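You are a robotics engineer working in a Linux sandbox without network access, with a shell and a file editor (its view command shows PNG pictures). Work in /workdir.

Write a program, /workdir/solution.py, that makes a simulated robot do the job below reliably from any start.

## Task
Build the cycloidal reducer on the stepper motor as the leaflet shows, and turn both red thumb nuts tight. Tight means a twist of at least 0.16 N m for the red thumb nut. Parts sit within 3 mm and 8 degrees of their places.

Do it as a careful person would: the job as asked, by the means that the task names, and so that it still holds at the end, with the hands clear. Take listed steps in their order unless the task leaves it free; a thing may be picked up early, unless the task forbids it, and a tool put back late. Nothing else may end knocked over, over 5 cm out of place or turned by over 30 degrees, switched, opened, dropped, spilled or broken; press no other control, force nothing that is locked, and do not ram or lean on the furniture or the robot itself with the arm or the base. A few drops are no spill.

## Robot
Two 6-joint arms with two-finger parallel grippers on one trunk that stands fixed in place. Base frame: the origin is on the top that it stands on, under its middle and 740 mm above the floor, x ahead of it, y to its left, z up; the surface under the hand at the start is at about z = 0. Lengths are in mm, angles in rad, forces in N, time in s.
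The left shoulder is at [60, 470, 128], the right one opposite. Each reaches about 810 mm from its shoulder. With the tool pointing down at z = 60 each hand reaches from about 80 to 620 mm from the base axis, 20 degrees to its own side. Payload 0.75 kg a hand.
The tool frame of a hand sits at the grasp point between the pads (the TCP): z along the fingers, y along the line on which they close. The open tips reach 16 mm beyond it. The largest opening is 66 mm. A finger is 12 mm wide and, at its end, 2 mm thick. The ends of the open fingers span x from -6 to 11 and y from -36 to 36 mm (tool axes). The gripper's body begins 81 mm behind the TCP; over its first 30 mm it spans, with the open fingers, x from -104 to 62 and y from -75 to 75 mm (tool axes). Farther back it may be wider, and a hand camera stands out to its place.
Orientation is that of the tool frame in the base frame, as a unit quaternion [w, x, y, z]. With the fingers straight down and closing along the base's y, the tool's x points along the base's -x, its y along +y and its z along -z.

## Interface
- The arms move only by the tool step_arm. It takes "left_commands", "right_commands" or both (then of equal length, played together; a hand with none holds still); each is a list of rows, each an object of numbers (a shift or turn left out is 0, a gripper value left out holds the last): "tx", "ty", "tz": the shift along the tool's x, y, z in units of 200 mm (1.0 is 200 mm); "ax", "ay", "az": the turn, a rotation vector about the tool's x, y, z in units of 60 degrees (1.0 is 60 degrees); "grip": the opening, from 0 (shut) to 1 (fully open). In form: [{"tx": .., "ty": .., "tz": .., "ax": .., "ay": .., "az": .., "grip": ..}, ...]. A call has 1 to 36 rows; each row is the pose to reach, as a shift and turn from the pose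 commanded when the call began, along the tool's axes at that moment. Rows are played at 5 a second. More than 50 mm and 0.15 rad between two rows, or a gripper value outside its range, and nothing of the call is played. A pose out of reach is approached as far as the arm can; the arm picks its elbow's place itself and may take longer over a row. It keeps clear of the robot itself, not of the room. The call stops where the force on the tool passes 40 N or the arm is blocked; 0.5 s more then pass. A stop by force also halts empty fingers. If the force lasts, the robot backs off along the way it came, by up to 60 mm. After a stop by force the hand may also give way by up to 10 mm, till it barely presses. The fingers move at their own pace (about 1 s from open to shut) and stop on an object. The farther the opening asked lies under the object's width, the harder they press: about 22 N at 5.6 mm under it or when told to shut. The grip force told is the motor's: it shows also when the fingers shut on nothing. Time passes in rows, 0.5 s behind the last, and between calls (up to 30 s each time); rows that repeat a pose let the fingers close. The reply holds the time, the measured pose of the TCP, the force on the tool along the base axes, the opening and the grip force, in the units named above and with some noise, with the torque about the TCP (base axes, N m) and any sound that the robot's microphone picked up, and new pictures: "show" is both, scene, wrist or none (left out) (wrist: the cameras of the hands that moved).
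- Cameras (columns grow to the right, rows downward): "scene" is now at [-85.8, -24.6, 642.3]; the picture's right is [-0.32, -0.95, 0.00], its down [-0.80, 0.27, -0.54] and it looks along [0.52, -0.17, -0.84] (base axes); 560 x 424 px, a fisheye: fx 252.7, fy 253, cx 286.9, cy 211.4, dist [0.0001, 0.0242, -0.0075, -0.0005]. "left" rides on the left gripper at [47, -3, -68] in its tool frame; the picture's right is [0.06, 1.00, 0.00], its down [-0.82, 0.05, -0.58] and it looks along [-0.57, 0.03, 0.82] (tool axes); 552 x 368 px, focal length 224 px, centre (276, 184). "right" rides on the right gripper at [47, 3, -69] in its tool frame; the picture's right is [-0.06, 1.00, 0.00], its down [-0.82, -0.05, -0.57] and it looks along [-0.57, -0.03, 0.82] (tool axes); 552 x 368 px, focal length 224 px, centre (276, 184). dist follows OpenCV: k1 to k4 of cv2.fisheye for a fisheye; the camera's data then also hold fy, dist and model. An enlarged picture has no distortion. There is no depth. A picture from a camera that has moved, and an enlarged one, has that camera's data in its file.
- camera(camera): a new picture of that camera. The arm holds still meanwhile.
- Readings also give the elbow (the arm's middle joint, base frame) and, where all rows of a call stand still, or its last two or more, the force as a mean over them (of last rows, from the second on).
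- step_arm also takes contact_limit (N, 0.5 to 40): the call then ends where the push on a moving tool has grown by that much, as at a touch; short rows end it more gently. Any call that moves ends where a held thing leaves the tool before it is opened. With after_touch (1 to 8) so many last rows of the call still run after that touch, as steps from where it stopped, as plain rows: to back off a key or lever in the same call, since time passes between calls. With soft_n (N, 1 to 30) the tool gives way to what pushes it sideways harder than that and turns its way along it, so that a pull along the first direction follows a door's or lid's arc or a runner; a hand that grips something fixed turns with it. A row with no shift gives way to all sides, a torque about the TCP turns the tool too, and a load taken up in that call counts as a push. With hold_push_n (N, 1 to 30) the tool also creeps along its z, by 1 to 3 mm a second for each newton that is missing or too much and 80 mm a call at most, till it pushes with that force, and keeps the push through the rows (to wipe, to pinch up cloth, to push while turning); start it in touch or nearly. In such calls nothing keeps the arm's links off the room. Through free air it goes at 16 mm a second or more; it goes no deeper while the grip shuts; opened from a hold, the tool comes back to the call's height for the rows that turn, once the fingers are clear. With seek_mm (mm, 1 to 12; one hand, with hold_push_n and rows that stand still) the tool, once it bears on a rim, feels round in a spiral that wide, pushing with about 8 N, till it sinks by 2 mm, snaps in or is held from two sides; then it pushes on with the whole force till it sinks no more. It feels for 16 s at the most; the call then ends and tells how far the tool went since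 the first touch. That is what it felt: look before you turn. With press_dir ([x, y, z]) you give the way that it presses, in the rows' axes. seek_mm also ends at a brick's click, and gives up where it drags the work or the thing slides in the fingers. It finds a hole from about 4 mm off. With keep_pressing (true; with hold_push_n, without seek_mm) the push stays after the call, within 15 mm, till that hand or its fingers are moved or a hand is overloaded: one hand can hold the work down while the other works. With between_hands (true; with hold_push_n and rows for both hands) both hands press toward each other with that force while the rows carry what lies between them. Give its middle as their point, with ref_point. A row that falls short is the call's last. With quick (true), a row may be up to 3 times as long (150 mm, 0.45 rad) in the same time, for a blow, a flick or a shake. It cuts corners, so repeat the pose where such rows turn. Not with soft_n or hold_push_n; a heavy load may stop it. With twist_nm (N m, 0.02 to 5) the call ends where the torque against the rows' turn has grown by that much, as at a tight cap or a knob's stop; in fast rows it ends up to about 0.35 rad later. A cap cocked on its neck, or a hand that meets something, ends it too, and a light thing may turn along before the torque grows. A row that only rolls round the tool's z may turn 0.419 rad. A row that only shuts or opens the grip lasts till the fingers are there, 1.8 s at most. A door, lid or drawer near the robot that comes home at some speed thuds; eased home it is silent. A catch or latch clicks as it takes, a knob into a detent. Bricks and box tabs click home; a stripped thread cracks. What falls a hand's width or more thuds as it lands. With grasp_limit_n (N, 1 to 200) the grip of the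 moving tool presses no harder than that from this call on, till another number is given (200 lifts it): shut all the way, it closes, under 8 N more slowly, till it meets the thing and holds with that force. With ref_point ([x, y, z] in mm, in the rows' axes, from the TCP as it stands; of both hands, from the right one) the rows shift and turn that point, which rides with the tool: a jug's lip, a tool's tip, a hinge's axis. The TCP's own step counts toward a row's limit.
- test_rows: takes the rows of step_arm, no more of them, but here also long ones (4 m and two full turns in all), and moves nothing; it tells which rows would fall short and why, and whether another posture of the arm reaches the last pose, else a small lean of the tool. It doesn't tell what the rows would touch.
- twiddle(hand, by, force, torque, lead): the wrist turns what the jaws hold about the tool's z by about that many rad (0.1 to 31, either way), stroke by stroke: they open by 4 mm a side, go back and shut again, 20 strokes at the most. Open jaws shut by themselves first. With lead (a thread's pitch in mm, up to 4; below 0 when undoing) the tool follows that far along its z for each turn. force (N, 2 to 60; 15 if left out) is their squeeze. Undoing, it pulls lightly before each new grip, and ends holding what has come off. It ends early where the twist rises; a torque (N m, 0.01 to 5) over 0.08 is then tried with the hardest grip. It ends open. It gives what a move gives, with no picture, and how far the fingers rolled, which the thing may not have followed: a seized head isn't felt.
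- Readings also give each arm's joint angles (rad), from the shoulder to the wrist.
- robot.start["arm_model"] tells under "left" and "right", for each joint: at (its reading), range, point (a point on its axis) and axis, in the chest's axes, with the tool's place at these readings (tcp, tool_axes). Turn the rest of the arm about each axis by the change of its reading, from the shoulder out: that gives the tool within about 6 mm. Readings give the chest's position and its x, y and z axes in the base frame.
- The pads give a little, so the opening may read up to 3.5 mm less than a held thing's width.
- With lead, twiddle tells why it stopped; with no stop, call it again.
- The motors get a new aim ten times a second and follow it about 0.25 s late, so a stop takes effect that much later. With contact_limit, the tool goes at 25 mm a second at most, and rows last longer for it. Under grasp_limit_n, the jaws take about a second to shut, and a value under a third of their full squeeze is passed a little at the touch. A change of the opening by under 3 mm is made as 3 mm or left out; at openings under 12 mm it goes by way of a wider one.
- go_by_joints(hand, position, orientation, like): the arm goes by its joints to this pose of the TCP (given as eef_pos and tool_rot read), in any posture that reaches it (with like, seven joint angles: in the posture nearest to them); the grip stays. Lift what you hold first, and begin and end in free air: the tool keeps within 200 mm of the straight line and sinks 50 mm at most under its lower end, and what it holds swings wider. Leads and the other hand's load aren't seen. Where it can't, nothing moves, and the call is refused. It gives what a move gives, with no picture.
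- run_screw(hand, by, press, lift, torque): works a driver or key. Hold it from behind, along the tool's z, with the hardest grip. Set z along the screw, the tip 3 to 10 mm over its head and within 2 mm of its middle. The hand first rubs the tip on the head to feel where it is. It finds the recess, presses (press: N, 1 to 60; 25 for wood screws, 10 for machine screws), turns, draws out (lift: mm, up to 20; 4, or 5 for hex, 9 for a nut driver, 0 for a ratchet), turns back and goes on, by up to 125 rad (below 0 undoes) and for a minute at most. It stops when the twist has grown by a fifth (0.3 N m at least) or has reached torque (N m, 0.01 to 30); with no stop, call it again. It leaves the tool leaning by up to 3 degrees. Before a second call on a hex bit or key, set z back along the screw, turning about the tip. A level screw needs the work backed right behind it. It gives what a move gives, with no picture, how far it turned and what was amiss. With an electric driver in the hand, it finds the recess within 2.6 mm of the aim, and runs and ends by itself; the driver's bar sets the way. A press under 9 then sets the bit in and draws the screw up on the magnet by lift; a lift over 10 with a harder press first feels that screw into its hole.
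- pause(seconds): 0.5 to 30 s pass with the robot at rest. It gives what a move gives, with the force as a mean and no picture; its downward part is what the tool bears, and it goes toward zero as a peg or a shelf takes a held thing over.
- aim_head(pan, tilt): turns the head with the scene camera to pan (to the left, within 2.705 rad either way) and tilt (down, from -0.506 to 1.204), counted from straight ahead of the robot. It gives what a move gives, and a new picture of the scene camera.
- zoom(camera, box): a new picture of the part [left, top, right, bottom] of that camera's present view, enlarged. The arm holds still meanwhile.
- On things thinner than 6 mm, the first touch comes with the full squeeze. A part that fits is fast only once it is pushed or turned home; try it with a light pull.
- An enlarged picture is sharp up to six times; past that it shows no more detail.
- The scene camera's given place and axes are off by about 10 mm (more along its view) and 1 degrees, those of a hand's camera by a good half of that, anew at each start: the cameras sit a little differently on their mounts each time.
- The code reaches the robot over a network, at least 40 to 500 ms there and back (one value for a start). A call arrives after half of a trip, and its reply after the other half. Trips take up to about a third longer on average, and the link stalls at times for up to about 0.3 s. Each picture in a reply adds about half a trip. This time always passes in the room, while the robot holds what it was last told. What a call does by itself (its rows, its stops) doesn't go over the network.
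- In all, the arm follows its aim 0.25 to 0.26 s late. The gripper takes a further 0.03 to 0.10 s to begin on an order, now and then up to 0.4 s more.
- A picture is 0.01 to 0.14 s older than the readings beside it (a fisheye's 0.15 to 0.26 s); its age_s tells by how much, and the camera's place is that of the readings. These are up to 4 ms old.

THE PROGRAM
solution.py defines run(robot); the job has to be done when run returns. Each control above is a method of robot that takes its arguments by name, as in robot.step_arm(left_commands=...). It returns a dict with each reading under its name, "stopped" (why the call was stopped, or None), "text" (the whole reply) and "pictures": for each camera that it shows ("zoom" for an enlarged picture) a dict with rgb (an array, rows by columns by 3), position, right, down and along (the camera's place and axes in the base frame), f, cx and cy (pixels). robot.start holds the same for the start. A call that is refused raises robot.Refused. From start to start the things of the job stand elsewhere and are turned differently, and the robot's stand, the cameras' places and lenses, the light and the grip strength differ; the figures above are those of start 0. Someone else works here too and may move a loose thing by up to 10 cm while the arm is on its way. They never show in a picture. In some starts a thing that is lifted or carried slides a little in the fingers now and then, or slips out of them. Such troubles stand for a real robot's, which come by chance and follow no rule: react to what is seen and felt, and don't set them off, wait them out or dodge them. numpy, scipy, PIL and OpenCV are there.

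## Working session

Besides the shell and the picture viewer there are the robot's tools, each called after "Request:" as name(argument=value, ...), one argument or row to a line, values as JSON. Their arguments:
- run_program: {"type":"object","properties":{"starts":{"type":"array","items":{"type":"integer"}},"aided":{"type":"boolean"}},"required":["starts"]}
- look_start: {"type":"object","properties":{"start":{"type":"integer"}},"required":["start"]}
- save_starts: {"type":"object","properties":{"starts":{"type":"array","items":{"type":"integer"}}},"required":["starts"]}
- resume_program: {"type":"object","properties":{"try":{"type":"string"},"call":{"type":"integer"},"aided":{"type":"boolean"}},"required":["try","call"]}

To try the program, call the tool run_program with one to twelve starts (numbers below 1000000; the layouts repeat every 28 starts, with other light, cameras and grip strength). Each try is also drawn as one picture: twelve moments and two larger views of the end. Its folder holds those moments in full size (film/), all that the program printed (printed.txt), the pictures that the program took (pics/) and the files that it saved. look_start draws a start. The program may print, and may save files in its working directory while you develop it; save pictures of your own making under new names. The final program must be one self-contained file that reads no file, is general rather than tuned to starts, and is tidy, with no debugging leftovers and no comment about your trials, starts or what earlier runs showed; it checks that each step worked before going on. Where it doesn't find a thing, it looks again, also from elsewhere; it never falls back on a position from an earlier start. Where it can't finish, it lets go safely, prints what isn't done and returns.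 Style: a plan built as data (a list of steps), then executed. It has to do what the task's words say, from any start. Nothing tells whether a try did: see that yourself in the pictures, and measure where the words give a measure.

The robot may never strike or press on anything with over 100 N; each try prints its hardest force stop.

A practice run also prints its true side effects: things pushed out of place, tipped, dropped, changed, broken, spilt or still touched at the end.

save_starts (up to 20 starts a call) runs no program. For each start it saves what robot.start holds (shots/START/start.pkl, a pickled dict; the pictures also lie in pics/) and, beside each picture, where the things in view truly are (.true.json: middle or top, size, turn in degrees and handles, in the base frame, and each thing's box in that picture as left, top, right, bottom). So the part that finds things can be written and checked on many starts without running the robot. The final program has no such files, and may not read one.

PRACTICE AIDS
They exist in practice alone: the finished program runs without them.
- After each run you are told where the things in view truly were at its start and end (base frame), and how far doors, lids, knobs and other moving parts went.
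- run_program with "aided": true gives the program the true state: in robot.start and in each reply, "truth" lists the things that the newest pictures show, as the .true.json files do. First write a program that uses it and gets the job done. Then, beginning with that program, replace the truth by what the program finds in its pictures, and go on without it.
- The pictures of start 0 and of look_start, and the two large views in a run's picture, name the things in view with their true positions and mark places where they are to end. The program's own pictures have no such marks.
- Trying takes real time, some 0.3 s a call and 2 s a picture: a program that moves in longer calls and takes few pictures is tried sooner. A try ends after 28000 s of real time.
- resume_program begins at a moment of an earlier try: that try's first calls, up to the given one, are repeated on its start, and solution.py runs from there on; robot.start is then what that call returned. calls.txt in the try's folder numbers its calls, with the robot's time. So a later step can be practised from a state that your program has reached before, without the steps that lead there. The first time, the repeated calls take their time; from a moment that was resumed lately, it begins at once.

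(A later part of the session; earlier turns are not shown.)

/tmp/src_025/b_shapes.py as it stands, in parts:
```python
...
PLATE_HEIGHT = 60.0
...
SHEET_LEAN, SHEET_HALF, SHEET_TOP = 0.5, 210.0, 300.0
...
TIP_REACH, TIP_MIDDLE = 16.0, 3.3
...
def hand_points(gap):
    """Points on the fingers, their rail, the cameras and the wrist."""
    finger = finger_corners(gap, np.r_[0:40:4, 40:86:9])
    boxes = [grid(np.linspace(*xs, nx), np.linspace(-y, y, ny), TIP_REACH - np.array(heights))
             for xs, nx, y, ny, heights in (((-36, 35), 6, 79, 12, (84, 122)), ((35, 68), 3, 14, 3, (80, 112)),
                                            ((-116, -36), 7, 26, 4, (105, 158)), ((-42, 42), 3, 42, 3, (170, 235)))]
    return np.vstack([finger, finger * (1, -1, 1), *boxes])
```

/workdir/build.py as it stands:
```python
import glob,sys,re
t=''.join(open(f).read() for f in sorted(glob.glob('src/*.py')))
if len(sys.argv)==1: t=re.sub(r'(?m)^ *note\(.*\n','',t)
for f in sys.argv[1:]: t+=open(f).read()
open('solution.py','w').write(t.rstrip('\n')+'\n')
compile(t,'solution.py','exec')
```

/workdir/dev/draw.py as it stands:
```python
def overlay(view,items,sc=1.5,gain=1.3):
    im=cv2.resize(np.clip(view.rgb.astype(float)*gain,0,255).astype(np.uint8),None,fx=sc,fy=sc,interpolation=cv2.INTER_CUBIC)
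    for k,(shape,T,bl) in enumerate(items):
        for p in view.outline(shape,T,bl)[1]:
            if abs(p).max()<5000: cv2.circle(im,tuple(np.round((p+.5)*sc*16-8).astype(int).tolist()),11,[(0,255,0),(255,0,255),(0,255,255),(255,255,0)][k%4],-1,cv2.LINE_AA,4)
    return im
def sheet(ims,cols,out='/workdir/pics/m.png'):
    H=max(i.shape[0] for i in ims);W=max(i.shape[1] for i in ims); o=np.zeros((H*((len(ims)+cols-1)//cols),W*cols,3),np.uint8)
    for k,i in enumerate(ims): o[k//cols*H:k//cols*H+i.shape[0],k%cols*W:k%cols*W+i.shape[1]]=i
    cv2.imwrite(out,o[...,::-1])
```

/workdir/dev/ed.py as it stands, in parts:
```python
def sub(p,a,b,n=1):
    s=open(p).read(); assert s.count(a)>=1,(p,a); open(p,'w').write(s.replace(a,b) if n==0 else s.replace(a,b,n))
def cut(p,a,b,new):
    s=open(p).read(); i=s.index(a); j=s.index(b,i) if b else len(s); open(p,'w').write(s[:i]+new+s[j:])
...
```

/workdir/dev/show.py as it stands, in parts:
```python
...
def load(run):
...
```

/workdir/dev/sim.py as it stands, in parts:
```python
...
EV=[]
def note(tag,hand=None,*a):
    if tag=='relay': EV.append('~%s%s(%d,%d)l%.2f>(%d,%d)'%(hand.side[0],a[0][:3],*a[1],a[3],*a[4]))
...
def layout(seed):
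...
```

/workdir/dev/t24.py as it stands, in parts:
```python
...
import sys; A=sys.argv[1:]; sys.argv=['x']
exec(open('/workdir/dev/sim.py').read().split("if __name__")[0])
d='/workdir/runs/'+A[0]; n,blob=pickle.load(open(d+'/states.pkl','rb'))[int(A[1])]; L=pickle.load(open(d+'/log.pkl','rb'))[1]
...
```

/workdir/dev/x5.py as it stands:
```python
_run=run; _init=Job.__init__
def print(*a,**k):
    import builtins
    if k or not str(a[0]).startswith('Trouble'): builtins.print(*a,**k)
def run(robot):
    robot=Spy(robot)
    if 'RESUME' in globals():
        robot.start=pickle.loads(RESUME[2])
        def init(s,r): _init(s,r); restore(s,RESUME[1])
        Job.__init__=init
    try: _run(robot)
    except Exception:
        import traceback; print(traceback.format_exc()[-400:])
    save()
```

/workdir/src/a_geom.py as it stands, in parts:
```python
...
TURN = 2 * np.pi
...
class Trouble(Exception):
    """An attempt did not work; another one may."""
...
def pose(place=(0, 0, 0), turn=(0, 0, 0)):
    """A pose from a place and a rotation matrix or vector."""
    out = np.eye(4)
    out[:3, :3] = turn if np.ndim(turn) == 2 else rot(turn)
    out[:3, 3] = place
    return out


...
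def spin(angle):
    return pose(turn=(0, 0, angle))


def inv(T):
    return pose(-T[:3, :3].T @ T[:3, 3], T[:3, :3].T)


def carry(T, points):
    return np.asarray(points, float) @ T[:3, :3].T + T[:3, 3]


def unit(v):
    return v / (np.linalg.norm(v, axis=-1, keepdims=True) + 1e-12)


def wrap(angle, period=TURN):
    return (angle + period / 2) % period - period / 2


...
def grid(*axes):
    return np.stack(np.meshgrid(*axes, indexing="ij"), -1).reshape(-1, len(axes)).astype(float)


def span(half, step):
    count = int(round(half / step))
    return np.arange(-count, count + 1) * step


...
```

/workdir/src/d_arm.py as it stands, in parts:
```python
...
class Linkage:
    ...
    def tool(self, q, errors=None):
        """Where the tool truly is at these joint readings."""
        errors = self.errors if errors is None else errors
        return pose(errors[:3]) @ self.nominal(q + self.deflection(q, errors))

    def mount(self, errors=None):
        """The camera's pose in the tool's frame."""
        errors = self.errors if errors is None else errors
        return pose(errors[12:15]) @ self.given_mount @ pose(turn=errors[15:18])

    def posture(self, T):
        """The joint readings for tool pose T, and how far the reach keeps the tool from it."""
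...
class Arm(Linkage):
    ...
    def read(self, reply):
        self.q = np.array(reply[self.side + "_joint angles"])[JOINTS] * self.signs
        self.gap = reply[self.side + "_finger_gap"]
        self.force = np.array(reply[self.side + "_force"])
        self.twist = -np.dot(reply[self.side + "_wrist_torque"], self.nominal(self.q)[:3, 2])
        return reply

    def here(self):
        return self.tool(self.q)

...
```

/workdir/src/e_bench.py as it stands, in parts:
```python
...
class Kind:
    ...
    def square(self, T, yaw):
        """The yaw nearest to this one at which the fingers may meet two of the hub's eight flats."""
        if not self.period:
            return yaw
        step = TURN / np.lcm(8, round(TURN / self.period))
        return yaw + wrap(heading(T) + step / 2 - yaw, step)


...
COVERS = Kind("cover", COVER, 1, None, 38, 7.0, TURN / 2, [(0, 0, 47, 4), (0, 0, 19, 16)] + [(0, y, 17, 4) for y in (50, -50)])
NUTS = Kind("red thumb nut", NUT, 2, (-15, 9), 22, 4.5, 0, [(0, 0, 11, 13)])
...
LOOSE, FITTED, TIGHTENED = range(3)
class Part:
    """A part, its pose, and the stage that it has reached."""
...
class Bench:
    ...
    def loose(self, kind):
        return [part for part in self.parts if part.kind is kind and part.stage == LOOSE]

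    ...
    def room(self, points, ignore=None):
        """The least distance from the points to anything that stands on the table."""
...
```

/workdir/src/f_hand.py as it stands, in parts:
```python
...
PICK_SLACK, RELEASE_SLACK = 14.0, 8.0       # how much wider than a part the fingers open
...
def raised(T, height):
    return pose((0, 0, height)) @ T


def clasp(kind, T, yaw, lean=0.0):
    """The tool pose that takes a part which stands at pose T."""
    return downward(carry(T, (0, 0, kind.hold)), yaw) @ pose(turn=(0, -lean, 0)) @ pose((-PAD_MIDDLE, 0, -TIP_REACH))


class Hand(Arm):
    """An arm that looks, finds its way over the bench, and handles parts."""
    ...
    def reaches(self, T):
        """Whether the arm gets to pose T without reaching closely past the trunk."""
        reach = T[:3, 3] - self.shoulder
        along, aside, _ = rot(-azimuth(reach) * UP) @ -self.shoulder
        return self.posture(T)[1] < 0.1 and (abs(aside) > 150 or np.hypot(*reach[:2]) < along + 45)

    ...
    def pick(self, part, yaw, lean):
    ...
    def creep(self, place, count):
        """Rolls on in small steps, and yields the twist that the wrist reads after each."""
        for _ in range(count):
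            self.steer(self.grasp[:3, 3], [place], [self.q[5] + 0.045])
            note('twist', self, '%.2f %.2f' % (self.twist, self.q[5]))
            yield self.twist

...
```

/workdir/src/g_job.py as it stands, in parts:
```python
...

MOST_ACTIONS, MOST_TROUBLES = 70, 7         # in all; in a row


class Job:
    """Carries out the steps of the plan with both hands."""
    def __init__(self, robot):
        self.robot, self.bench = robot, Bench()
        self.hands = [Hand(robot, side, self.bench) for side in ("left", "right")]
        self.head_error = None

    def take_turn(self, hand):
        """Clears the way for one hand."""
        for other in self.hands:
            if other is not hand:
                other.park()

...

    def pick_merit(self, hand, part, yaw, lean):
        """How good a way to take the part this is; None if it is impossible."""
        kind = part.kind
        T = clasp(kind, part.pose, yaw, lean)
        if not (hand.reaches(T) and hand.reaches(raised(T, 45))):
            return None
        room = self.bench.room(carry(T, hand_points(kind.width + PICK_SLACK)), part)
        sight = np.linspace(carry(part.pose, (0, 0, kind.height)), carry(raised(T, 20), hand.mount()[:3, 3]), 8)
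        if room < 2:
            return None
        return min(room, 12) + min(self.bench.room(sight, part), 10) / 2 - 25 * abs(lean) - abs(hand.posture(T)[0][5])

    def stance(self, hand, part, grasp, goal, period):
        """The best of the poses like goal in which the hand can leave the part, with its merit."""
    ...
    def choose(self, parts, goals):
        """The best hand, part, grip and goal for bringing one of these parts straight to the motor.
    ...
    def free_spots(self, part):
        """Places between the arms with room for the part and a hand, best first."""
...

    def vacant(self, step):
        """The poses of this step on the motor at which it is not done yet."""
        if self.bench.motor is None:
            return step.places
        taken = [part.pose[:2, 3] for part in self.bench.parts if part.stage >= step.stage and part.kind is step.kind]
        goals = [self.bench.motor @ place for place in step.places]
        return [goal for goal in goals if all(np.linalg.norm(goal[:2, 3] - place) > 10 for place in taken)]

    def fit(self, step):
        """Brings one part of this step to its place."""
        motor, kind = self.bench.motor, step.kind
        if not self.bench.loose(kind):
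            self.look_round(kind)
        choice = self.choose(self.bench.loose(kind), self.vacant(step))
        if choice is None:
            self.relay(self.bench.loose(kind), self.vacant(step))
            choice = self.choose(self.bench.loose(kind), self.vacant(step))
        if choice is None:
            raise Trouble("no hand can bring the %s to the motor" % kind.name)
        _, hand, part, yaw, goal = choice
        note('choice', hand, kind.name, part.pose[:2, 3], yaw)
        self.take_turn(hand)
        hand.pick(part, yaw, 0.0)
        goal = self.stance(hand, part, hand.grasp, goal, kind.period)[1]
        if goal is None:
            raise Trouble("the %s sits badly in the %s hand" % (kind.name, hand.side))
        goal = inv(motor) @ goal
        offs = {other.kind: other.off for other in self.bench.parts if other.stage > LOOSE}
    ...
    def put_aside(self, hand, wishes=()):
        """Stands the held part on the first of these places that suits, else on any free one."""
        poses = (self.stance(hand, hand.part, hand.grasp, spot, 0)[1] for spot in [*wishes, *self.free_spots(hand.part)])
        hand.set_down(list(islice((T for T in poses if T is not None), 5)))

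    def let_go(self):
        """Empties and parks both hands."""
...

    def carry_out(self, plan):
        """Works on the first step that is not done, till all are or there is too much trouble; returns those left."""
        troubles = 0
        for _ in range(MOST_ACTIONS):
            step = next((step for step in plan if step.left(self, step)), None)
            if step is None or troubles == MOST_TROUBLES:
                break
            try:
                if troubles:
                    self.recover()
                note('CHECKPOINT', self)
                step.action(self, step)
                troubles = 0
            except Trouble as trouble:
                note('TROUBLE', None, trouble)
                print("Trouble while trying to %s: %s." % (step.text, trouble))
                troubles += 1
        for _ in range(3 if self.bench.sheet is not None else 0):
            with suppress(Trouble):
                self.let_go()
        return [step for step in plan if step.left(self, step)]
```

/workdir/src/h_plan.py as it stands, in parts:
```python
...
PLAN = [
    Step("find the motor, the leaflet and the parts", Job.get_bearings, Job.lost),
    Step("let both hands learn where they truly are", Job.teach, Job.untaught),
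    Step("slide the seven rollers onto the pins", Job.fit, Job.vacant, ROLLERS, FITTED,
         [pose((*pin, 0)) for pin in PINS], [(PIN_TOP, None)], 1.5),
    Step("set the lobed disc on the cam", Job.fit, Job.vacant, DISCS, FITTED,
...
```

View /workdir/runs/031_start12/film.png

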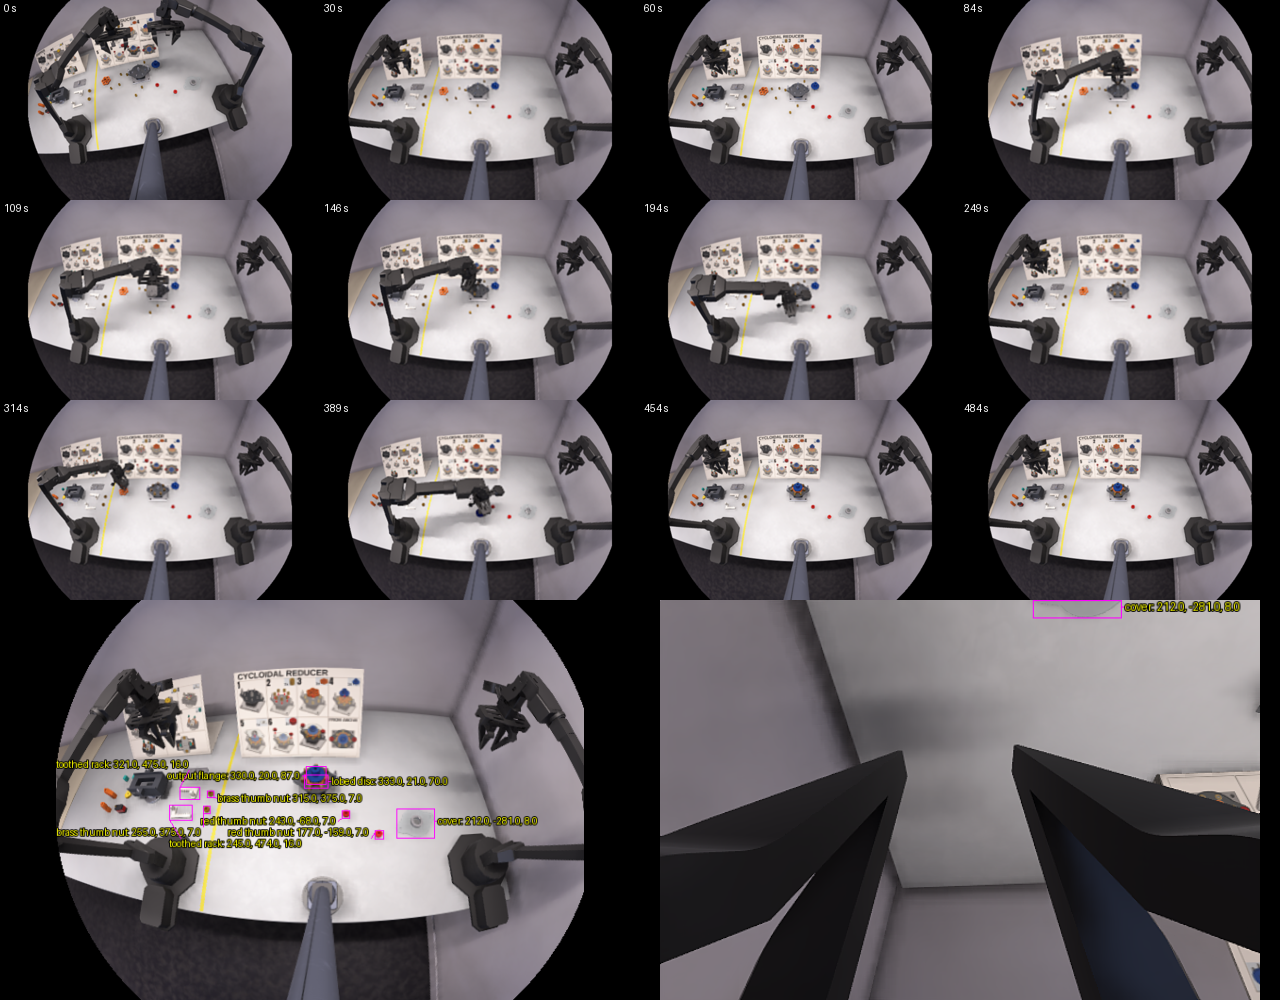

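```bash
cd /workdir && cat dev/sim.py; cat dev/lib.py; cat dev/ed.py
```

```text
# kinematic dry run of the planner on random layouts:  sim.py first count
exec(open('/workdir/dev/lib.py').read())
import traceback
START=pickle.load(open(glob.glob('/workdir/runs/016_*/log.pkl')[0],'rb'))[1][0][2]
EV=[]
def note(tag,hand=None,*a):
    if tag=='relay': EV.append('~%s%s(%d,%d)l%.2f>(%d,%d)'%(hand.side[0],a[0][:3],*a[1],a[3],*a[4]))
class R: start=START; Refused=KeyError
def follow(self,corners,pace=0,learn=0): self.q=np.array(corners[-1]); self.gap=self.opening if self.opening else self.gap
Arm.follow=follow; Arm.regain_step=lambda s:None
def grip(self,o): self.opening=o; self.gap=o or 20
Arm.grip=grip
Hand.look=lambda s:None; Hand.sight_part=lambda *a,**k:None; Hand.sight_load=lambda *a:None
Hand.sight_motor=lambda s,*a:s.bench.motor; Hand.feel=lambda s,place,sink,f:(s.steer(s.grasp[:3,3],[place],[s.q[5]],3),True)[1]
Hand.run_down=lambda *a:0.3; Hand.stroke=lambda *a:0; Hand.closer=lambda s,*a:type('V',(),dict(pose=np.eye(4)))
Hand.measure=lambda s,v,sh,T,*a,**k:Fit(T,1,100,np.eye(6))
def layout(seed):
    r=np.random.default_rng(seed); job=Job(R); b=job.bench
    mx,my=r.choice([280,330]),r.choice([-80,-30,20]); b.motor=pose((mx,my,60)); b.border=np.array([0,my+320.+r.uniform(0,10)])
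    b.sheet=pose((mx+r.uniform(170,220),r.uniform(-60,60),0),(0,0,r.uniform(-.09,.09)))@pose(turn=(0,SHEET_LEAN,0))
    for kind in KINDS[::-1]:
        for _ in range(kind.count):
            while 1:
                T=pose((r.uniform(60,480),r.uniform(-360,325),0),(0,0,r.uniform(0,7) if kind.period else 0)); p=T[:3,3]; pts=carry(T,kind.points)
                d=min(np.hypot(p[0]-60,p[1]-s*470) for s in(1,-1))
                if 172<d<600 and np.hypot(*p[:2])>130 and b.room(pts)>18 and b.beyond_line(pts).max()<-15 and carry(inv(b.sheet),pts)[:,0].max()<-25: break
            b.parts.append(Part(kind,T))
    for h in job.hands: h.q=h.posture(h.rest)[0]; h.gap=66
    return job
if __name__=='__main__':
  for seed in range(int(sys.argv[1]),int(sys.argv[1])+int(sys.argv[2])):
    job=layout(seed); EV.clear(); t=time.time(); res='ok'
    try:
        for step in PLAN[2:]:
            while job.vacant(step): step.action(job,step)
        job.take_turn(None)
    except Trouble as e: res='FAIL %s %s @%s'%(e,[p.pose[:2,3].round().tolist() for p in job.bench.loose(step.kind)],[f.name for f in traceback.extract_tb(e.__traceback__)][1:])
    if res!='ok' or len(sys.argv)>3: print(seed,job.bench.motor[:2,3],res,'%.0fs'%(time.time()-t),' '.join(EV),flush=True)
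    else: print(seed,'ok%d'%len(EV),end='; ',flush=True)
import glob,pickle,sys,json,time
for _f in sorted(glob.glob('/workdir/src/*.py')): exec(compile(open(_f).read(),_f,'exec'))
np.set_printoptions(precision=2,suppress=True,linewidth=200)
exec(open('/workdir/dev/draw.py').read())
def loadpic(path):
    d=json.load(open(path[:-4]+'.json')); d['rgb']=cv2.imread(path)[...,::-1].copy(); return d
def sub(p,a,b,n=1):
    s=open(p).read(); assert s.count(a)>=1,(p,a); open(p,'w').write(s.replace(a,b) if n==0 else s.replace(a,b,n))
def cut(p,a,b,new):
    s=open(p).read(); i=s.index(a); j=s.index(b,i) if b else len(s); open(p,'w').write(s[:i]+new+s[j:])
A,B,C,D,E,F,G=['/workdir/src/%s.py'%n for n in 'a_geom b_shapes c_vision d_arm e_bench f_hand g_job'.split()]
```

```bash
cd /workdir && cat > dev/t30.py <<'E'
import sys; sys.argv=sys.argv[:1]+['0','0']
exec(open('/workdir/dev/sim.py').read())
job=Job(R); b=job.bench; b.motor=pose((330,20,60)); b.border=np.array([0,340.]); b.sheet=pose((500,83,0),(0,0,-.02))@pose(turn=(0,SHEET_LEAN,0))
for k,p,y in((COVERS,(212,-281),np.radians(-71-90)),(NUTS,(243,-68),0),(NUTS,(177,-159),0)): b.parts.append(Part(k,pose((*p,0),(0,0,y))))
for st in PLAN[2:5]:
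    for pl in st.places: p=Part(st.kind,b.motor@pl); p.stage=1; b.parts.append(p)
for h in job.hands: h.q=h.posture(h.rest)[0]; h.gap=66
part=b.parts[0]; kind=COVERS; goals=job.vacant(PLAN[5])
picks=[(job.pick_merit(hand,part,yaw,lean),hand,part,yaw,lean) for hand in job.hands for lean in span(.6,.15) for yaw in kind.square(part.pose,np.arange(24)*TURN/24)]
picks=sorted((p for p in picks if p[0] is not None),key=lambda p:-p[0])
for p in picks[:14]: print('%.1f'%p[0],p[1].side,'%.2f %.2f'%p[3:])
print([tuple(s[:2,3].astype(int).tolist()) for s in job.free_spots(part)])
_,hand,part,yaw,lean=picks[0]; place=part.pose; grasp=inv(clasp(kind,part.pose,yaw,lean))@part.pose
for spot in job.free_spots(part):
    part.pose=job.stance(hand,part,grasp,spot,0)[1]
    print(spot[:2,3],part.pose is not None,part.pose is not None and bool(job.choose([part],goals)),end='; ')
    part.pose=place
L=job.hands[0]
print()
for x in range(100,460,20): print(x,' '.join('%s%s'%('L' if job.hands[0].reaches(raised(clasp(kind,pose((x,y,0)),0),45)) else '.','R' if job.hands[1].reaches(raised(clasp(kind,pose((x,y,0)),0),45)) else '.') for y in range(160,-161,-20)))
E
python3 dev/t30.py
```

```text
13.1 right 0.72 -0.15
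13.1 right 0.72 -0.15
13.1 right 0.72 -0.15
12.8 right 1.51 -0.15
12.8 right 1.51 -0.15
12.8 right 1.51 -0.15
12.5 right -0.06 -0.15
12.5 right -0.06 -0.15
12.5 right 6.22 -0.15
10.9 right 3.08 0.15
10.9 right 3.08 0.15
10.9 right 3.08 0.15
10.6 right 4.65 0.15
10.6 right 4.65 0.15
[(165, 105), (165, 90), (150, 120), (165, 120), (150, 105), (135, 135), (150, 135), (165, 135), (120, 150), (150, 90), (180, 135), (135, 150), (135, 120), (150, 75), (150, 150), (165, 75), (165, 150), (120, 165), (120, 135), (150, 60), (165, 15), (135, 165), (180, 150), (135, 105), (150, 165), (195, 150), (165, 30), (180, 120), (165, 45), (165, 165), (120, 180), (165, 60), (135, 180), (180, 165), (135, 90), (120, 120), (195, 165), (150, 180), (165, 180), (120, 195), (210, 165), (180, 180), (135, 195), (150, 195), (195, 180), (120, 210), (210, 180), (165, 195), (135, 210), (180, 195), (225, 180), (150, 45), (195, 195), (150, 210), (240, 180), (165, 210), (120, 225), (210, 195), (315, -165), (180, 210)]
[165. 105.] False False; [165.  90.] False False; [150. 120.] False False; [165. 120.] False False; [150. 105.] False False; [135. 135.] False False; [150. 135.] False False; [165. 135.] False False; [120. 150.] False False; [150.  90.] False False; [180. 135.] False False; [135. 150.] False False; [135. 120.] False False; [150.  75.] False False; [150. 150.] False False; [165.  75.] True True; [165. 150.] False False; [120. 165.] False False; [120. 135.] False False; [150.  60.] False False; [165.  15.] True True; [135. 165.] False False; [180. 150.] False False; [135. 105.] False False; [150. 165.] False False; [195. 150.] False False; [165.  30.] True True; [180. 120.] True True; [165.  45.] True True; [165. 165.] False False; [120. 180.] False False; [165.  60.] True True; [135. 180.] False False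; [180. 165.] False False; [135.  90.] False False; [120. 120.] False False; [195. 165.] False False; [150. 180.] False False; [165. 180.] False False; [120. 195.] False False; [210. 165.] False False; [180. 180.] False False; [135. 195.] False False; [150. 195.] False False; [195. 180.] False False; [120. 210.] False False; [210. 180.] False False; [165. 195.] False False; [135. 210.] False False; [180. 195.] False False; [225. 180.] False False; [150.  45.] False False; [195. 195.] False False; [150. 210.] False False; [240. 180.] False False; [165. 210.] False False; [120. 225.] False False; [210. 195.] False False; [ 315. -165.] True False; [180. 210.] False False; 
100 L. L. L. L. L. L. L. LR LR LR .R .R .R .R .R .R .R
120 L. L. L. L. L. L. L. LR LR LR .R .R .R .R .R .R .R
140 L. L. L. L. L. L. L. LR LR LR .R .R .R .R .R .R .R
160 L. L. L. L. L. L. LR LR LR LR LR .R .R .R .R .R .R
180 L. L. L. LR LR LR LR LR LR LR LR LR LR LR .R .R .R
200 L. L. L. L. LR LR LR LR LR LR LR LR LR .R .R .R .R
220 L. L. L. L. LR LR LR LR LR LR LR LR LR .R .R .R .R
240 L. L. L. L. LR LR LR LR LR LR LR LR LR .R .R .R .R
260 L. L. L. L. L. LR LR LR LR LR LR LR .R .R .R .R .R
280 L. L. L. L. L. LR LR LR LR LR LR LR .R .R .R .R .R
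300 L. L. L. L. L. LR LR LR LR LR LR LR .R .R .R .R .R
320 L. L. L. L. L. L. LR LR LR LR LR .R .R .R .R .R .R
340 L. L. L. L. L. L. LR LR LR LR LR .R .R .R .R .R .R
360 L. L. L. L. L. L. L. LR LR LR .R .R .R .R .R .R .R
380 L. L. L. L. L. L. L. L. LR .R .R .R .R .R .R .R .R
400 L. L. L. L. L. L. L. L. LR .R .R .R .R .R .R .R .R
420 L. L. L. L. L. L. L. L. .. .R .R .R .R .R .R .R .R
440 L. L. L. L. L. L. L. .. .. .. .R .R .R .R .R .R .R
```

```bash
cd /workdir && ls shots; cat dev/moves.py; for r in 023 024 025 026 030; do python3 dev/moves.py $r; done 2>&1 | cut -c1-250; python3 - <<'E'
import json,glob
for d in sorted(glob.glob('/workdir/shots/*'),key=lambda d:int(d.split('/')[-1])):
    T={}
    for f in glob.glob(d+'/pics/*.true.json'):
        j=json.load(open(f)); j=j if isinstance(j,list) else j.get('things',j)
        for t in j:
            if t['name'] in('roller','lobed disc','output flange','cover','red thumb nut'): T[(t['name'][:3],)+tuple(int(v) for v in t['centre'][:2])]=1
    print(d.split('/')[-1],' '.join('%s(%d,%d)'%k for k in sorted(T)))
E
```

```text
0
1
10
11
12
13
2
3
4
5
6
7
8
9
# moves.py RUN.. : when parts on the table jumped while not near a hand (aided runs)
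import sys,glob,pickle,numpy as np
N=('roller','lobed disc','output flange','cover','red thumb nut')
for r in sys.argv[1:]:
  for d in sorted(glob.glob('/workdir/runs/%03d_*'%int(r))):
    try: L=pickle.load(open(d+'/log.pkl','rb'))[1]
    except Exception: continue
    prev=None; hands={}
    for n,(name,kw,rep) in enumerate(L):
        for s in('left','right'):
            if s+'_eef_pos' in rep: hands[s]=np.array(rep[s+'_eef_pos'])
        T=[t for t in rep.get('truth') or [] if t['name'] in N]
        if prev is not None and name in('step_arm','go_by_joints','pause'):
            for t in T:
                c=np.array(t['centre']); same=[np.array(p['centre']) for p in prev if p['name']==t['name']]
                if len(same)!=sum(x['name']==t['name'] for x in T): continue
                gone=[p for p in same if min(np.linalg.norm(p-np.array(x['centre'])) for x in T if x['name']==t['name'])>2.5]
                if gone and min(np.linalg.norm(c-p) for p in same)>2.5 and min(np.linalg.norm(c-h) for h in hands.values())>42:
                    print(d[-12:],n,t['name'],gone[0],'->',c,'tilt',t.get('tilt'),'hand',min(hands.values(),key=lambda h:np.linalg.norm(h-gone[0])).round(),'t',rep['t'])
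        prev=T
s/024_start1 115 roller [145. 110.   8.] -> [177. 203.   8.] tilt 0 hand [149. 106.  60.] t 145.3
s/024_start2 113 roller [212. 190.   8.] -> [150. 157.   8.] tilt 0 hand [209. 186.  63.] t 162.3
s/025_start1 330 cover [ 265. -256.    8.] -> [ 215. -275.    8.] tilt 0 hand [ 258. -244.   62.] t 393.2
s/025_start1 332 cover [ 208. -278.    8.] -> [ 191. -284.    8.] tilt 0 hand [ 258. -244.   62.] t 394.9
s/026_start4 58 lobed disc [427. -14.  10.] -> [470. -44.  10.] tilt 0 hand [368.  16.  75.] t 91.4
s/026_start8 172 roller [199.  -1.   8.] -> [186. -62.   8.] tilt 0 hand [204.  -2.  56.] t 233.7
0 cov(233,-335) lob(247,147) out(298,-179) red(88,-300) red(390,-154) rol(283,72) rol(329,176) rol(337,-112) rol(364,90) rol(410,33)
1 cov(265,-256) lob(207,243) out(332,113) red(245,59) red(452,-272) rol(229,129) rol(286,-74) rol(331,264) rol(397,61) rol(411,-5) rol(468,295)
2 cov(302,-280) lob(307,85) out(178,12) red(286,-141) red(332,-142) rol(329,208) rol(376,70)
3 cov(341,-201) lob(392,203) out(296,199) red(171,-196) red(217,-168) rol(305,136) rol(416,-82)
4 cov(398,-158) lob(427,-14) out(438,121) red(154,-26) red(262,-25) rol(190,192) rol(222,-40) rol(302,143) rol(404,188)
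5 cov(277,-299) lob(434,-202) out(68,-251) red(154,-55) red(342,19) rol(242,-97) rol(268,-178) rol(300,38) rol(402,115) rol(429,174)
6 cov(308,-356) lob(401,177) out(105,-37) red(76,-206) red(243,43) rol(247,6) rol(305,145) rol(373,-83) rol(374,325) rol(391,91) rol(427,-56)
7 cov(374,-245) lob(342,184) out(227,-62) red(62,-133) red(244,-240) rol(206,19) rol(239,52) rol(267,162) rol(281,90) rol(305,270) rol(408,-17)
8 cov(334,-153) lob(187,181) out(151,-155) red(202,-249) red(424,-39) rol(285,217) rol(400,119) rol(403,162)
9 cov(369,-215) lob(181,-66) out(80,-216) red(173,2) red(297,-326) rol(315,164) rol(323,280) rol(392,150) rol(398,-7)
10 cov(373,-112) lob(300,121) out(152,-42) red(286,-349) red(393,-24) rol(223,223) rol(228,186) rol(286,298) rol(390,54) rol(403,144) rol(423,38)
11 cov(361,-180) lob(420,194) out(434,9) red(431,-67) rol(237,174) rol(244,121) rol(293,87) rol(326,225) rol(434,-126)
12 cov(212,-281) lob(360,251) out(387,-88) red(177,-159) red(243,-68) rol(291,214) rol(303,159) rol(364,104) rol(377,144) rol(434,-19)
13 cov(368,-189) lob(283,214) out(263,-291) red(120,-286) red(123,34) rol(152,197) rol(389,82) rol(402,-70) rol(417,193)
```

```bash
cd /workdir && pkill -f dev/sim.py; cat > dev/t31.py <<'E'
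import sys; seeds=[int(a) for a in sys.argv[1:]]; sys.argv=sys.argv[:1]+['0','0']
exec(open('/workdir/dev/sim.py').read())
_tr=Hand.travel
def tr(self,*poses):
    try: return _tr(self,*poses)
    except Trouble:
        body=self.body()
        def pr(q):
            P=carry(self.tool(q),body); r=[self.bench.room(p[None],self.part) for p in P]; return '%.1f at %s'%(min(r),P[np.argmin(r)])
        print(self.side,'from',self.here()[:3,3],self.q,pr(self.q)); T=poses[0]; print(' to',T[:3,3],self.posture(T),pr(self.posture(T)[0]))
        for h in(20,50,100): print('  up',h,self.posture(raised(self.here(),h))[1],pr(self.posture(raised(self.here(),h))[0]),'|',self.posture(raised(T,h))[1],pr(self.posture(raised(T,h))[0]))
        raise
Hand.travel=tr
for seed in seeds:
    job=layout(seed)
    try:
        for step in PLAN[2:]:
            while job.vacant(step): step.action(job,step)
    except Trouble as e: print(seed,e)
E
python3 dev/t31.py 211 259 264 295
```

```text
left from [272.48  10.56 108.01] [-1.14  0.56  1.15  0.    1.43 -2.19] 13.0 at [261.93  20.17  96.07]
 to [ 76.42 117.56  60.  ] (array([-1.52,  0.13,  2.  ,  0.  ,  1.02,  1.36]), np.float64(0.0)) 12.8 at [-16.02  65.87 149.  ]
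  up 20 0.0 16.9 at [261.53  18.69 112.06] | 0.0 12.8 at [-16.02  65.87 169.  ]
  up 50 0.0 44.0 at [282.35  -4.43 141.92] | 0.0 12.8 at [-16.02  65.87 252.  ]
  up 100 0.0 94.0 at [282.35  -4.43 191.92] | 0.0 12.8 at [-16.02  65.87 302.  ]
211 the left hand finds no clear way
left from [ 61.35 179.36  69.  ] [-1.57 -0.07  2.21  0.    1.    0.11] 15.7 at [ 23.71  66.6  158.  ]
 to [279.04 -32.31 140.  ] (array([-1.16,  0.76,  0.69, -0.  ,  1.69,  0.8 ]), np.float64(0.0)) 8.0 at [286.   -40.39  91.  ]
  up 20 0.0 15.7 at [ 23.71  66.6  178.  ] | 0.0 17.1 at [276.89 -41.59 111.  ]
  up 50 1.3943293498254548 14.4 at [ 23.71  65.2  208.  ] | 6.778770018955356 43.1 at [300.67 -10.29 141.  ]
  up 100 17.112630324962595 -0.1 at [ 23.78  49.48 258.  ] | 33.97926651466378 93.1 at [289.8   14.65 191.  ]
259 the left hand finds no clear way
left from [ 73.57 169.74  69.  ] [-1.53 -0.04  2.18 -0.    1.    0.08] 14.8 at [ 43.34  54.77 158.  ]
 to [278.02 -31.52 140.  ] (array([-1.16,  0.75,  0.7 , -0.  ,  1.68,  1.33]), np.float64(0.0)) 8.0 at [283.11 -41.59  91.  ]
  up 20 0.0 14.8 at [ 43.34  54.77 231.  ] | 0.0 17.1 at [290.39 -36.   111.  ]
  up 50 0.0 14.8 at [ 43.34  54.77 208.  ] | 5.646682873922714 43.1 at [301.57 -12.12 141.  ]
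  up 100 7.145298054537363 9.6 at [ 43.66  47.63 311.  ] | 32.847179369743344 93.1 at [290.29 -13.37 191.  ]
264 the left hand finds no clear way
left from [290.   408.81 270.  ] [-0.26 -0.39  1.82  0.    1.71 -0.26] 142.0 at [263.42 446.15 312.  ]
 to [ 61.8  143.89  60.  ] (array([-1.57,  0.05,  2.1 ,  0.  ,  0.99,  1.05]), np.float64(0.0)) 13.4 at [-25.66  63.37 149.  ]
  up 20 0.0 150.4 at [273.65 442.41 314.  ] | 0.0 13.4 at [-25.66  63.37 169.  ]
  up 50 0.0 155.8 at [277.78 433.66 324.  ] | 0.0 13.4 at [-25.66  63.37 199.  ]
  up 100 0.0 184.0 at [291.5  422.31 354.  ] | 0.0 13.4 at [-25.66  63.37 249.  ]
295 the left hand finds no clear way
```

```bash
cd /workdir && cat > /tmp/e1.py <<'E'
exec(open('/workdir/dev/ed.py').read())
cut(G,'    def pick_merit(','    def vacant(','''    def grips(self, hand, part, lean=0.0):
        """The yaws at which the hand can take a part, with their merits; repeated trouble shuffles those."""
        kind, body = part.kind, hand_points(part.kind.width + PICK_SLACK)
        for yaw in np.unique(wrap(kind.square(part.pose, np.arange(24) * TURN / 24)).round(4)):
            T = clasp(kind, part.pose, yaw, lean)
            room = self.bench.room(carry(T, body), part) if hand.reaches(T) and hand.reaches(raised(T, 45)) else 0
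            if room > 2:
                sight = np.linspace(carry(part.pose, (0, 0, kind.height)), carry(raised(T, 20), hand.mount()[:3, 3]), 8)
                headroom = self.bench.room(carry(T, body[body[:, 2] < -80]), part)
                yield (min(room, 12) + min(self.bench.room(sight, part), 10) / 2 + min(headroom, 50) / 10 - 25 * abs(lean)
                       - abs(hand.posture(T)[0][5]) + self.chance.normal(0, 2 * max(self.troubles - 1, 0)), yaw)

    def stance(self, hand, part, grasp, goal, period):
        """The best of the poses like goal in which the hand can leave the part, with its merit."""
        kind, best = part.kind, (None, None)
        body = hand_points(kind.width + RELEASE_SLACK)
        for turn in np.arange(0, TURN - 0.01, period or TURN / 24):
            T = goal @ spin(turn) @ inv(grasp)
            if not (hand.reaches(pose(6 * unit((T[:3, 3] - hand.shoulder) * (1, 1, 0))) @ raised(T, 50)) and hand.reaches(T)):
                continue
            room = self.bench.room(carry(T, body[body[:, 2] < TIP_REACH - 2]), part)
            if goal[2, 3] < PLATE_HEIGHT / 2:
                room = min(room, self.bench.room(carry(goal @ spin(turn), kind.points), part) - 10)
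            aside = np.linalg.norm((carry(T, hand.mount()[:3, 3]) - self.bench.motor[:3, 3])[:2])
            merit = min(room, 6) - aside / 15 - max(0, abs(hand.posture(T)[0][5]) - 2.2) * 8
            if kind is NUTS:
                merit -= 3 * max(hand.posture(T)[0][5] + 1, 0)
            if room > 1.5 and (best[0] is None or merit > best[0]):
                best = (merit, goal @ spin(turn))
        return best

    def deliveries(self, parts, goals):
        """The ways to bring one of these parts straight to the motor: merit, hand, part, yaw and goal.

        What only one hand can reach has more merit.
        """
        def alone(hand, T):
            return not any(other.reaches(raised(clasp(kind, T, 0), 45)) for other in self.hands if other is not hand)

        kind = parts[0].kind
        for hand in self.hands:
            ends = None
            for part in parts:
                for merit, yaw in self.grips(hand, part):
                    if kind.period or ends is None:
                        grasp = inv(clasp(kind, part.pose, yaw)) @ part.pose
                        ends = [(self.stance(hand, part, grasp, goal, kind.period)[0], goal) for goal in goals]
                        ends = [(worth + 8 * alone(hand, goal), goal) for worth, goal in ends if worth is not None]
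                    for worth, goal in ends:
                        yield merit + worth + 12 * alone(hand, part.pose), hand, part, yaw, goal

    def free_spots(self, part):
        """Places on the table with room for the part, the roomy ones between the arms first."""
        places = grid(np.arange(120, 400, 12), span(276, 12), [0])
        rooms = np.array([self.bench.room(place[None], part) for place in places]) - part.kind.radius
        merits = (np.minimum(rooms, 40) - abs(places[:, 1]) / 10 - places[:, 0] / 30
                  - np.maximum(190 - np.hypot(*places[:, :2].T), 0) / 3)
        return [pose(places[index]) for index in np.argsort(-merits) if rooms[index] > 12]

    def shift(self, part, suits):
        """Moves a part to a free place that suits; tells whether there was a way."""
        kind, start, spots = part.kind, part.pose, self.free_spots(part)
        grips = [(max(self.grips(hand, part, lean), default=None), hand, lean) for hand in self.hands for lean in span(0.6, 0.15)]
        for (_, yaw), hand, lean in sorted((grip for grip in grips if grip[0]), key=lambda grip: -grip[0][0]):
            for spot in spots:
                part.pose = self.stance(hand, part, inv(clasp(kind, start, yaw, lean)) @ start, spot, 0)[1]
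                found = part.pose is not None and suits(part)
                part.pose = start
                if found:
                    note('relay', hand, kind.name, part.pose[:2, 3], yaw, lean, spot[:2, 3])
                    self.take_turn(hand)
                    hand.pick(part, yaw, lean)
                    self.put_aside(hand, [spot])
                    return True
        return False

    def relay(self, parts, goals):
        """Moves one of these parts to where a hand can bring it straight to the motor, or else makes room there."""
        def remoteness(part):
            return np.linalg.norm(part.pose[:2, 3] - SHARED_PLACE)

        others = [part for part in self.bench.parts if part.stage == LOOSE and part not in parts and remoteness(part) < 160]
        if not (any(self.shift(part, lambda moved: any(self.deliveries([moved], goals))) for part in parts)
                or any(self.shift(part, lambda moved: remoteness(moved) > 180) for part in sorted(others, key=remoteness))):
            raise Trouble("no %s can be reached" % parts[0].kind.name)

''')
cut(G,'        choice = self.choose(self.bench.loose(kind), self.vacant(step))\n','        _, hand, part, yaw, goal = choice','''        parts, goals = self.bench.loose(kind), self.vacant(step)
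        choice = max(self.deliveries(parts, goals), key=lambda option: option[0], default=None)
        if choice is None:
            return self.relay(parts, goals)
''')
sub(G,"MOST_ACTIONS, MOST_TROUBLES = 70, 7         # in all; in a row\n","MOST_ACTIONS, MOST_TROUBLES = 70, 7         # in all; in a row\nSHARED_PLACE = (180, 0)                     # on the table, where both hands reach\n")
sub(G,"        self.head_error = None\n","        self.head_error, self.troubles, self.chance = None, 0, np.random.default_rng(0)\n")
s=open(G).read(); i=s.index('    def carry_out'); t=s[i:].replace("        troubles = 0\n        for _","        for _",1).replace('or troubles','or self.troubles').replace('if troubles','if self.troubles').replace('  troubles = 0','  self.troubles = 0').replace('  troubles += 1','  self.troubles += 1'); open(G,'w').write(s[:i]+t)
E
python3 /tmp/e1.py; python3 - <<'E'
exec(open('/workdir/dev/ed.py').read())
p='/workdir/dev/sim.py'
cut(p,"        for step in PLAN[2:]:","    if res!='ok'","""        for step in PLAN[2:]:
            for _ in range(30):
                if not job.vacant(step): break
                try: step.action(job,step); job.troubles=0
                except Trouble as e:
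                    job.troubles+=1; EV.append('!'+str(e)); res='ok!'
                    if job.troubles==5: raise
                    job.let_go()
            else: raise Trouble('loop')
        job.take_turn(None)
    except Trouble as e: res='FAIL %s %s @%s'%(e,[p.pose[:2,3].round().tolist() for p in job.bench.loose(step.kind)],[f.name for f in traceback.extract_tb(e.__traceback__)][1:])
""")
sub(p,"if res!='ok' or len","if res!='ok' or time.time()-t>40 or len")
E
for s in 211 237 249 259 264 268 276 295; do python3 dev/sim.py $s 1 v; done
```

```text
211 [280. -30.] ok 5s ~rrol(199,-342)l-0.30>(396,0)
237 [330. -30.] ok 8s ~lrol(465,91)l0.00>(192,-48) ~lout(382,79)l0.00>(180,-60) ~rcov(154,-243)l-0.15>(168,84)
249 [330.  20.] ok 28s ~rrol(132,-252)l-0.15>(168,96) ~rrol(181,-343)l-0.30>(216,84) ~rlob(368,-302)l0.00>(216,84) ~rout(246,-97)l0.00>(228,-84) ~rred(442,-350)l0.00>(192,0)
259 [280. -30.] ok 7s ~rrol(176,-269)l-0.15>(168,0) ~rlob(66,-218)l-0.15>(156,-120)
264 [280. -30.] ok 7s ~rred(228,-336)l-0.15>(180,60)
268 [330.  20.] ok 8s ~lrol(153,275)l-0.30>(180,-60) ~rcov(330,-303)l0.00>(168,84)
276 [330.  20.] ok 25s ~rrol(195,-311)l-0.30>(216,0) ~rrol(190,-272)l-0.15>(216,0) ~rlob(120,-129)l0.00>(132,0) ~rout(431,-338)l0.00>(132,0) ~lred(460,38)l0.15>(192,0)
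295 [280. -80.] ok 9s ~rrol(96,-301)l-0.45>(264,36) ~lrol(435,75)l0.00>(264,36) ~lrol(63,145)l0.00>(264,36) ~lrol(96,147)l0.00>(264,36)
```

```bash
cd /workdir && python3 build.py dev/head.py dev/x5.py && (nohup python3 dev/sim.py 400 250 > /tmp/sim2.txt 2>&1 &)
```

```text
(no output)
```

Request:
run_program(
  starts=[12],
  aided=true,
)

```text
start 12: the program ran to its end; ended at 1284 s after 875 calls; force stops 0; side effects: none; picture: runs/032_start12/film.png
truly, at the start (base frame, mm): roller middle [434.0, -19.0, 8.0], turned -155.0 degrees; roller middle [377.0, 144.0, 8.0], turned 67.0 degrees; roller middle [303.0, 159.0, 8.0], turned -136.0 degrees; roller middle [291.0, 214.0, 8.0], turned -130.0 degrees; roller middle [364.0, 104.0, 8.0], turned -81.0 degrees; lobed disc middle [360.0, 251.0, 10.0], turned -5.0 degrees; output flange middle [387.0, -88.0, 24.0], turned 168.0 degrees; cover middle [212.0, -281.0, 8.0], turned -71.0 degrees; red thumb nut middle [243.0, -68.0, 7.0], turned 93.0 degrees; red thumb nut middle [177.0, -159.0, 7.0], turned 122.0 degrees; leaflet middle [562.0, 83.0, 133.0], turned -91.0 degrees; brass thumb nut middle [315.0, 375.0, 7.0], turned 90.0 degrees; brass thumb nut middle [255.0, 375.0, 7.0], turned 90.0 degrees; toothed rack middle [321.0, 475.0, 16.0], turned 86.0 degrees
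truly, at the end (base frame, mm): roller middle [354.0, -10.0, 68.0], turned 160.0 degrees; roller middle [321.0, 57.0, 68.0], turned -142.0 degrees; roller middle [321.0, -17.0, 68.0], turned 85.0 degrees; roller middle [353.0, 50.0, 68.0], turned -115.0 degrees; roller middle [368.0, 20.0, 68.0], turned -109.0 degrees; roller middle [296.0, 37.0, 68.0], turned -113.0 degrees; roller middle [295.0, 4.0, 68.0], turned -126.0 degrees; lobed disc middle [333.0, 19.0, 70.0], turned 60.0 degrees; output flange middle [331.0, 20.0, 87.0], turned 60.0 degrees; cover middle [330.0, 19.0, 94.0], turned -90.0 degrees; red thumb nut middle [330.0, 76.0, 97.0], turned -69.0 degrees; red thumb nut middle [330.0, -36.0, 97.0], turned -136.0 degrees; brass thumb nut middle [315.0, 375.0, 7.0], turned 90.0 degrees; brass thumb nut middle [255.0, 375.0, 7.0], turned 90.0 degrees; toothed rack middle [321.0, 475.0, 16.0], turned 86.0 degrees; toothed rack middle [245.0, 474.0, 16.0], turned -87.0 degrees
The reducer is built, and both nuts are tight.
```

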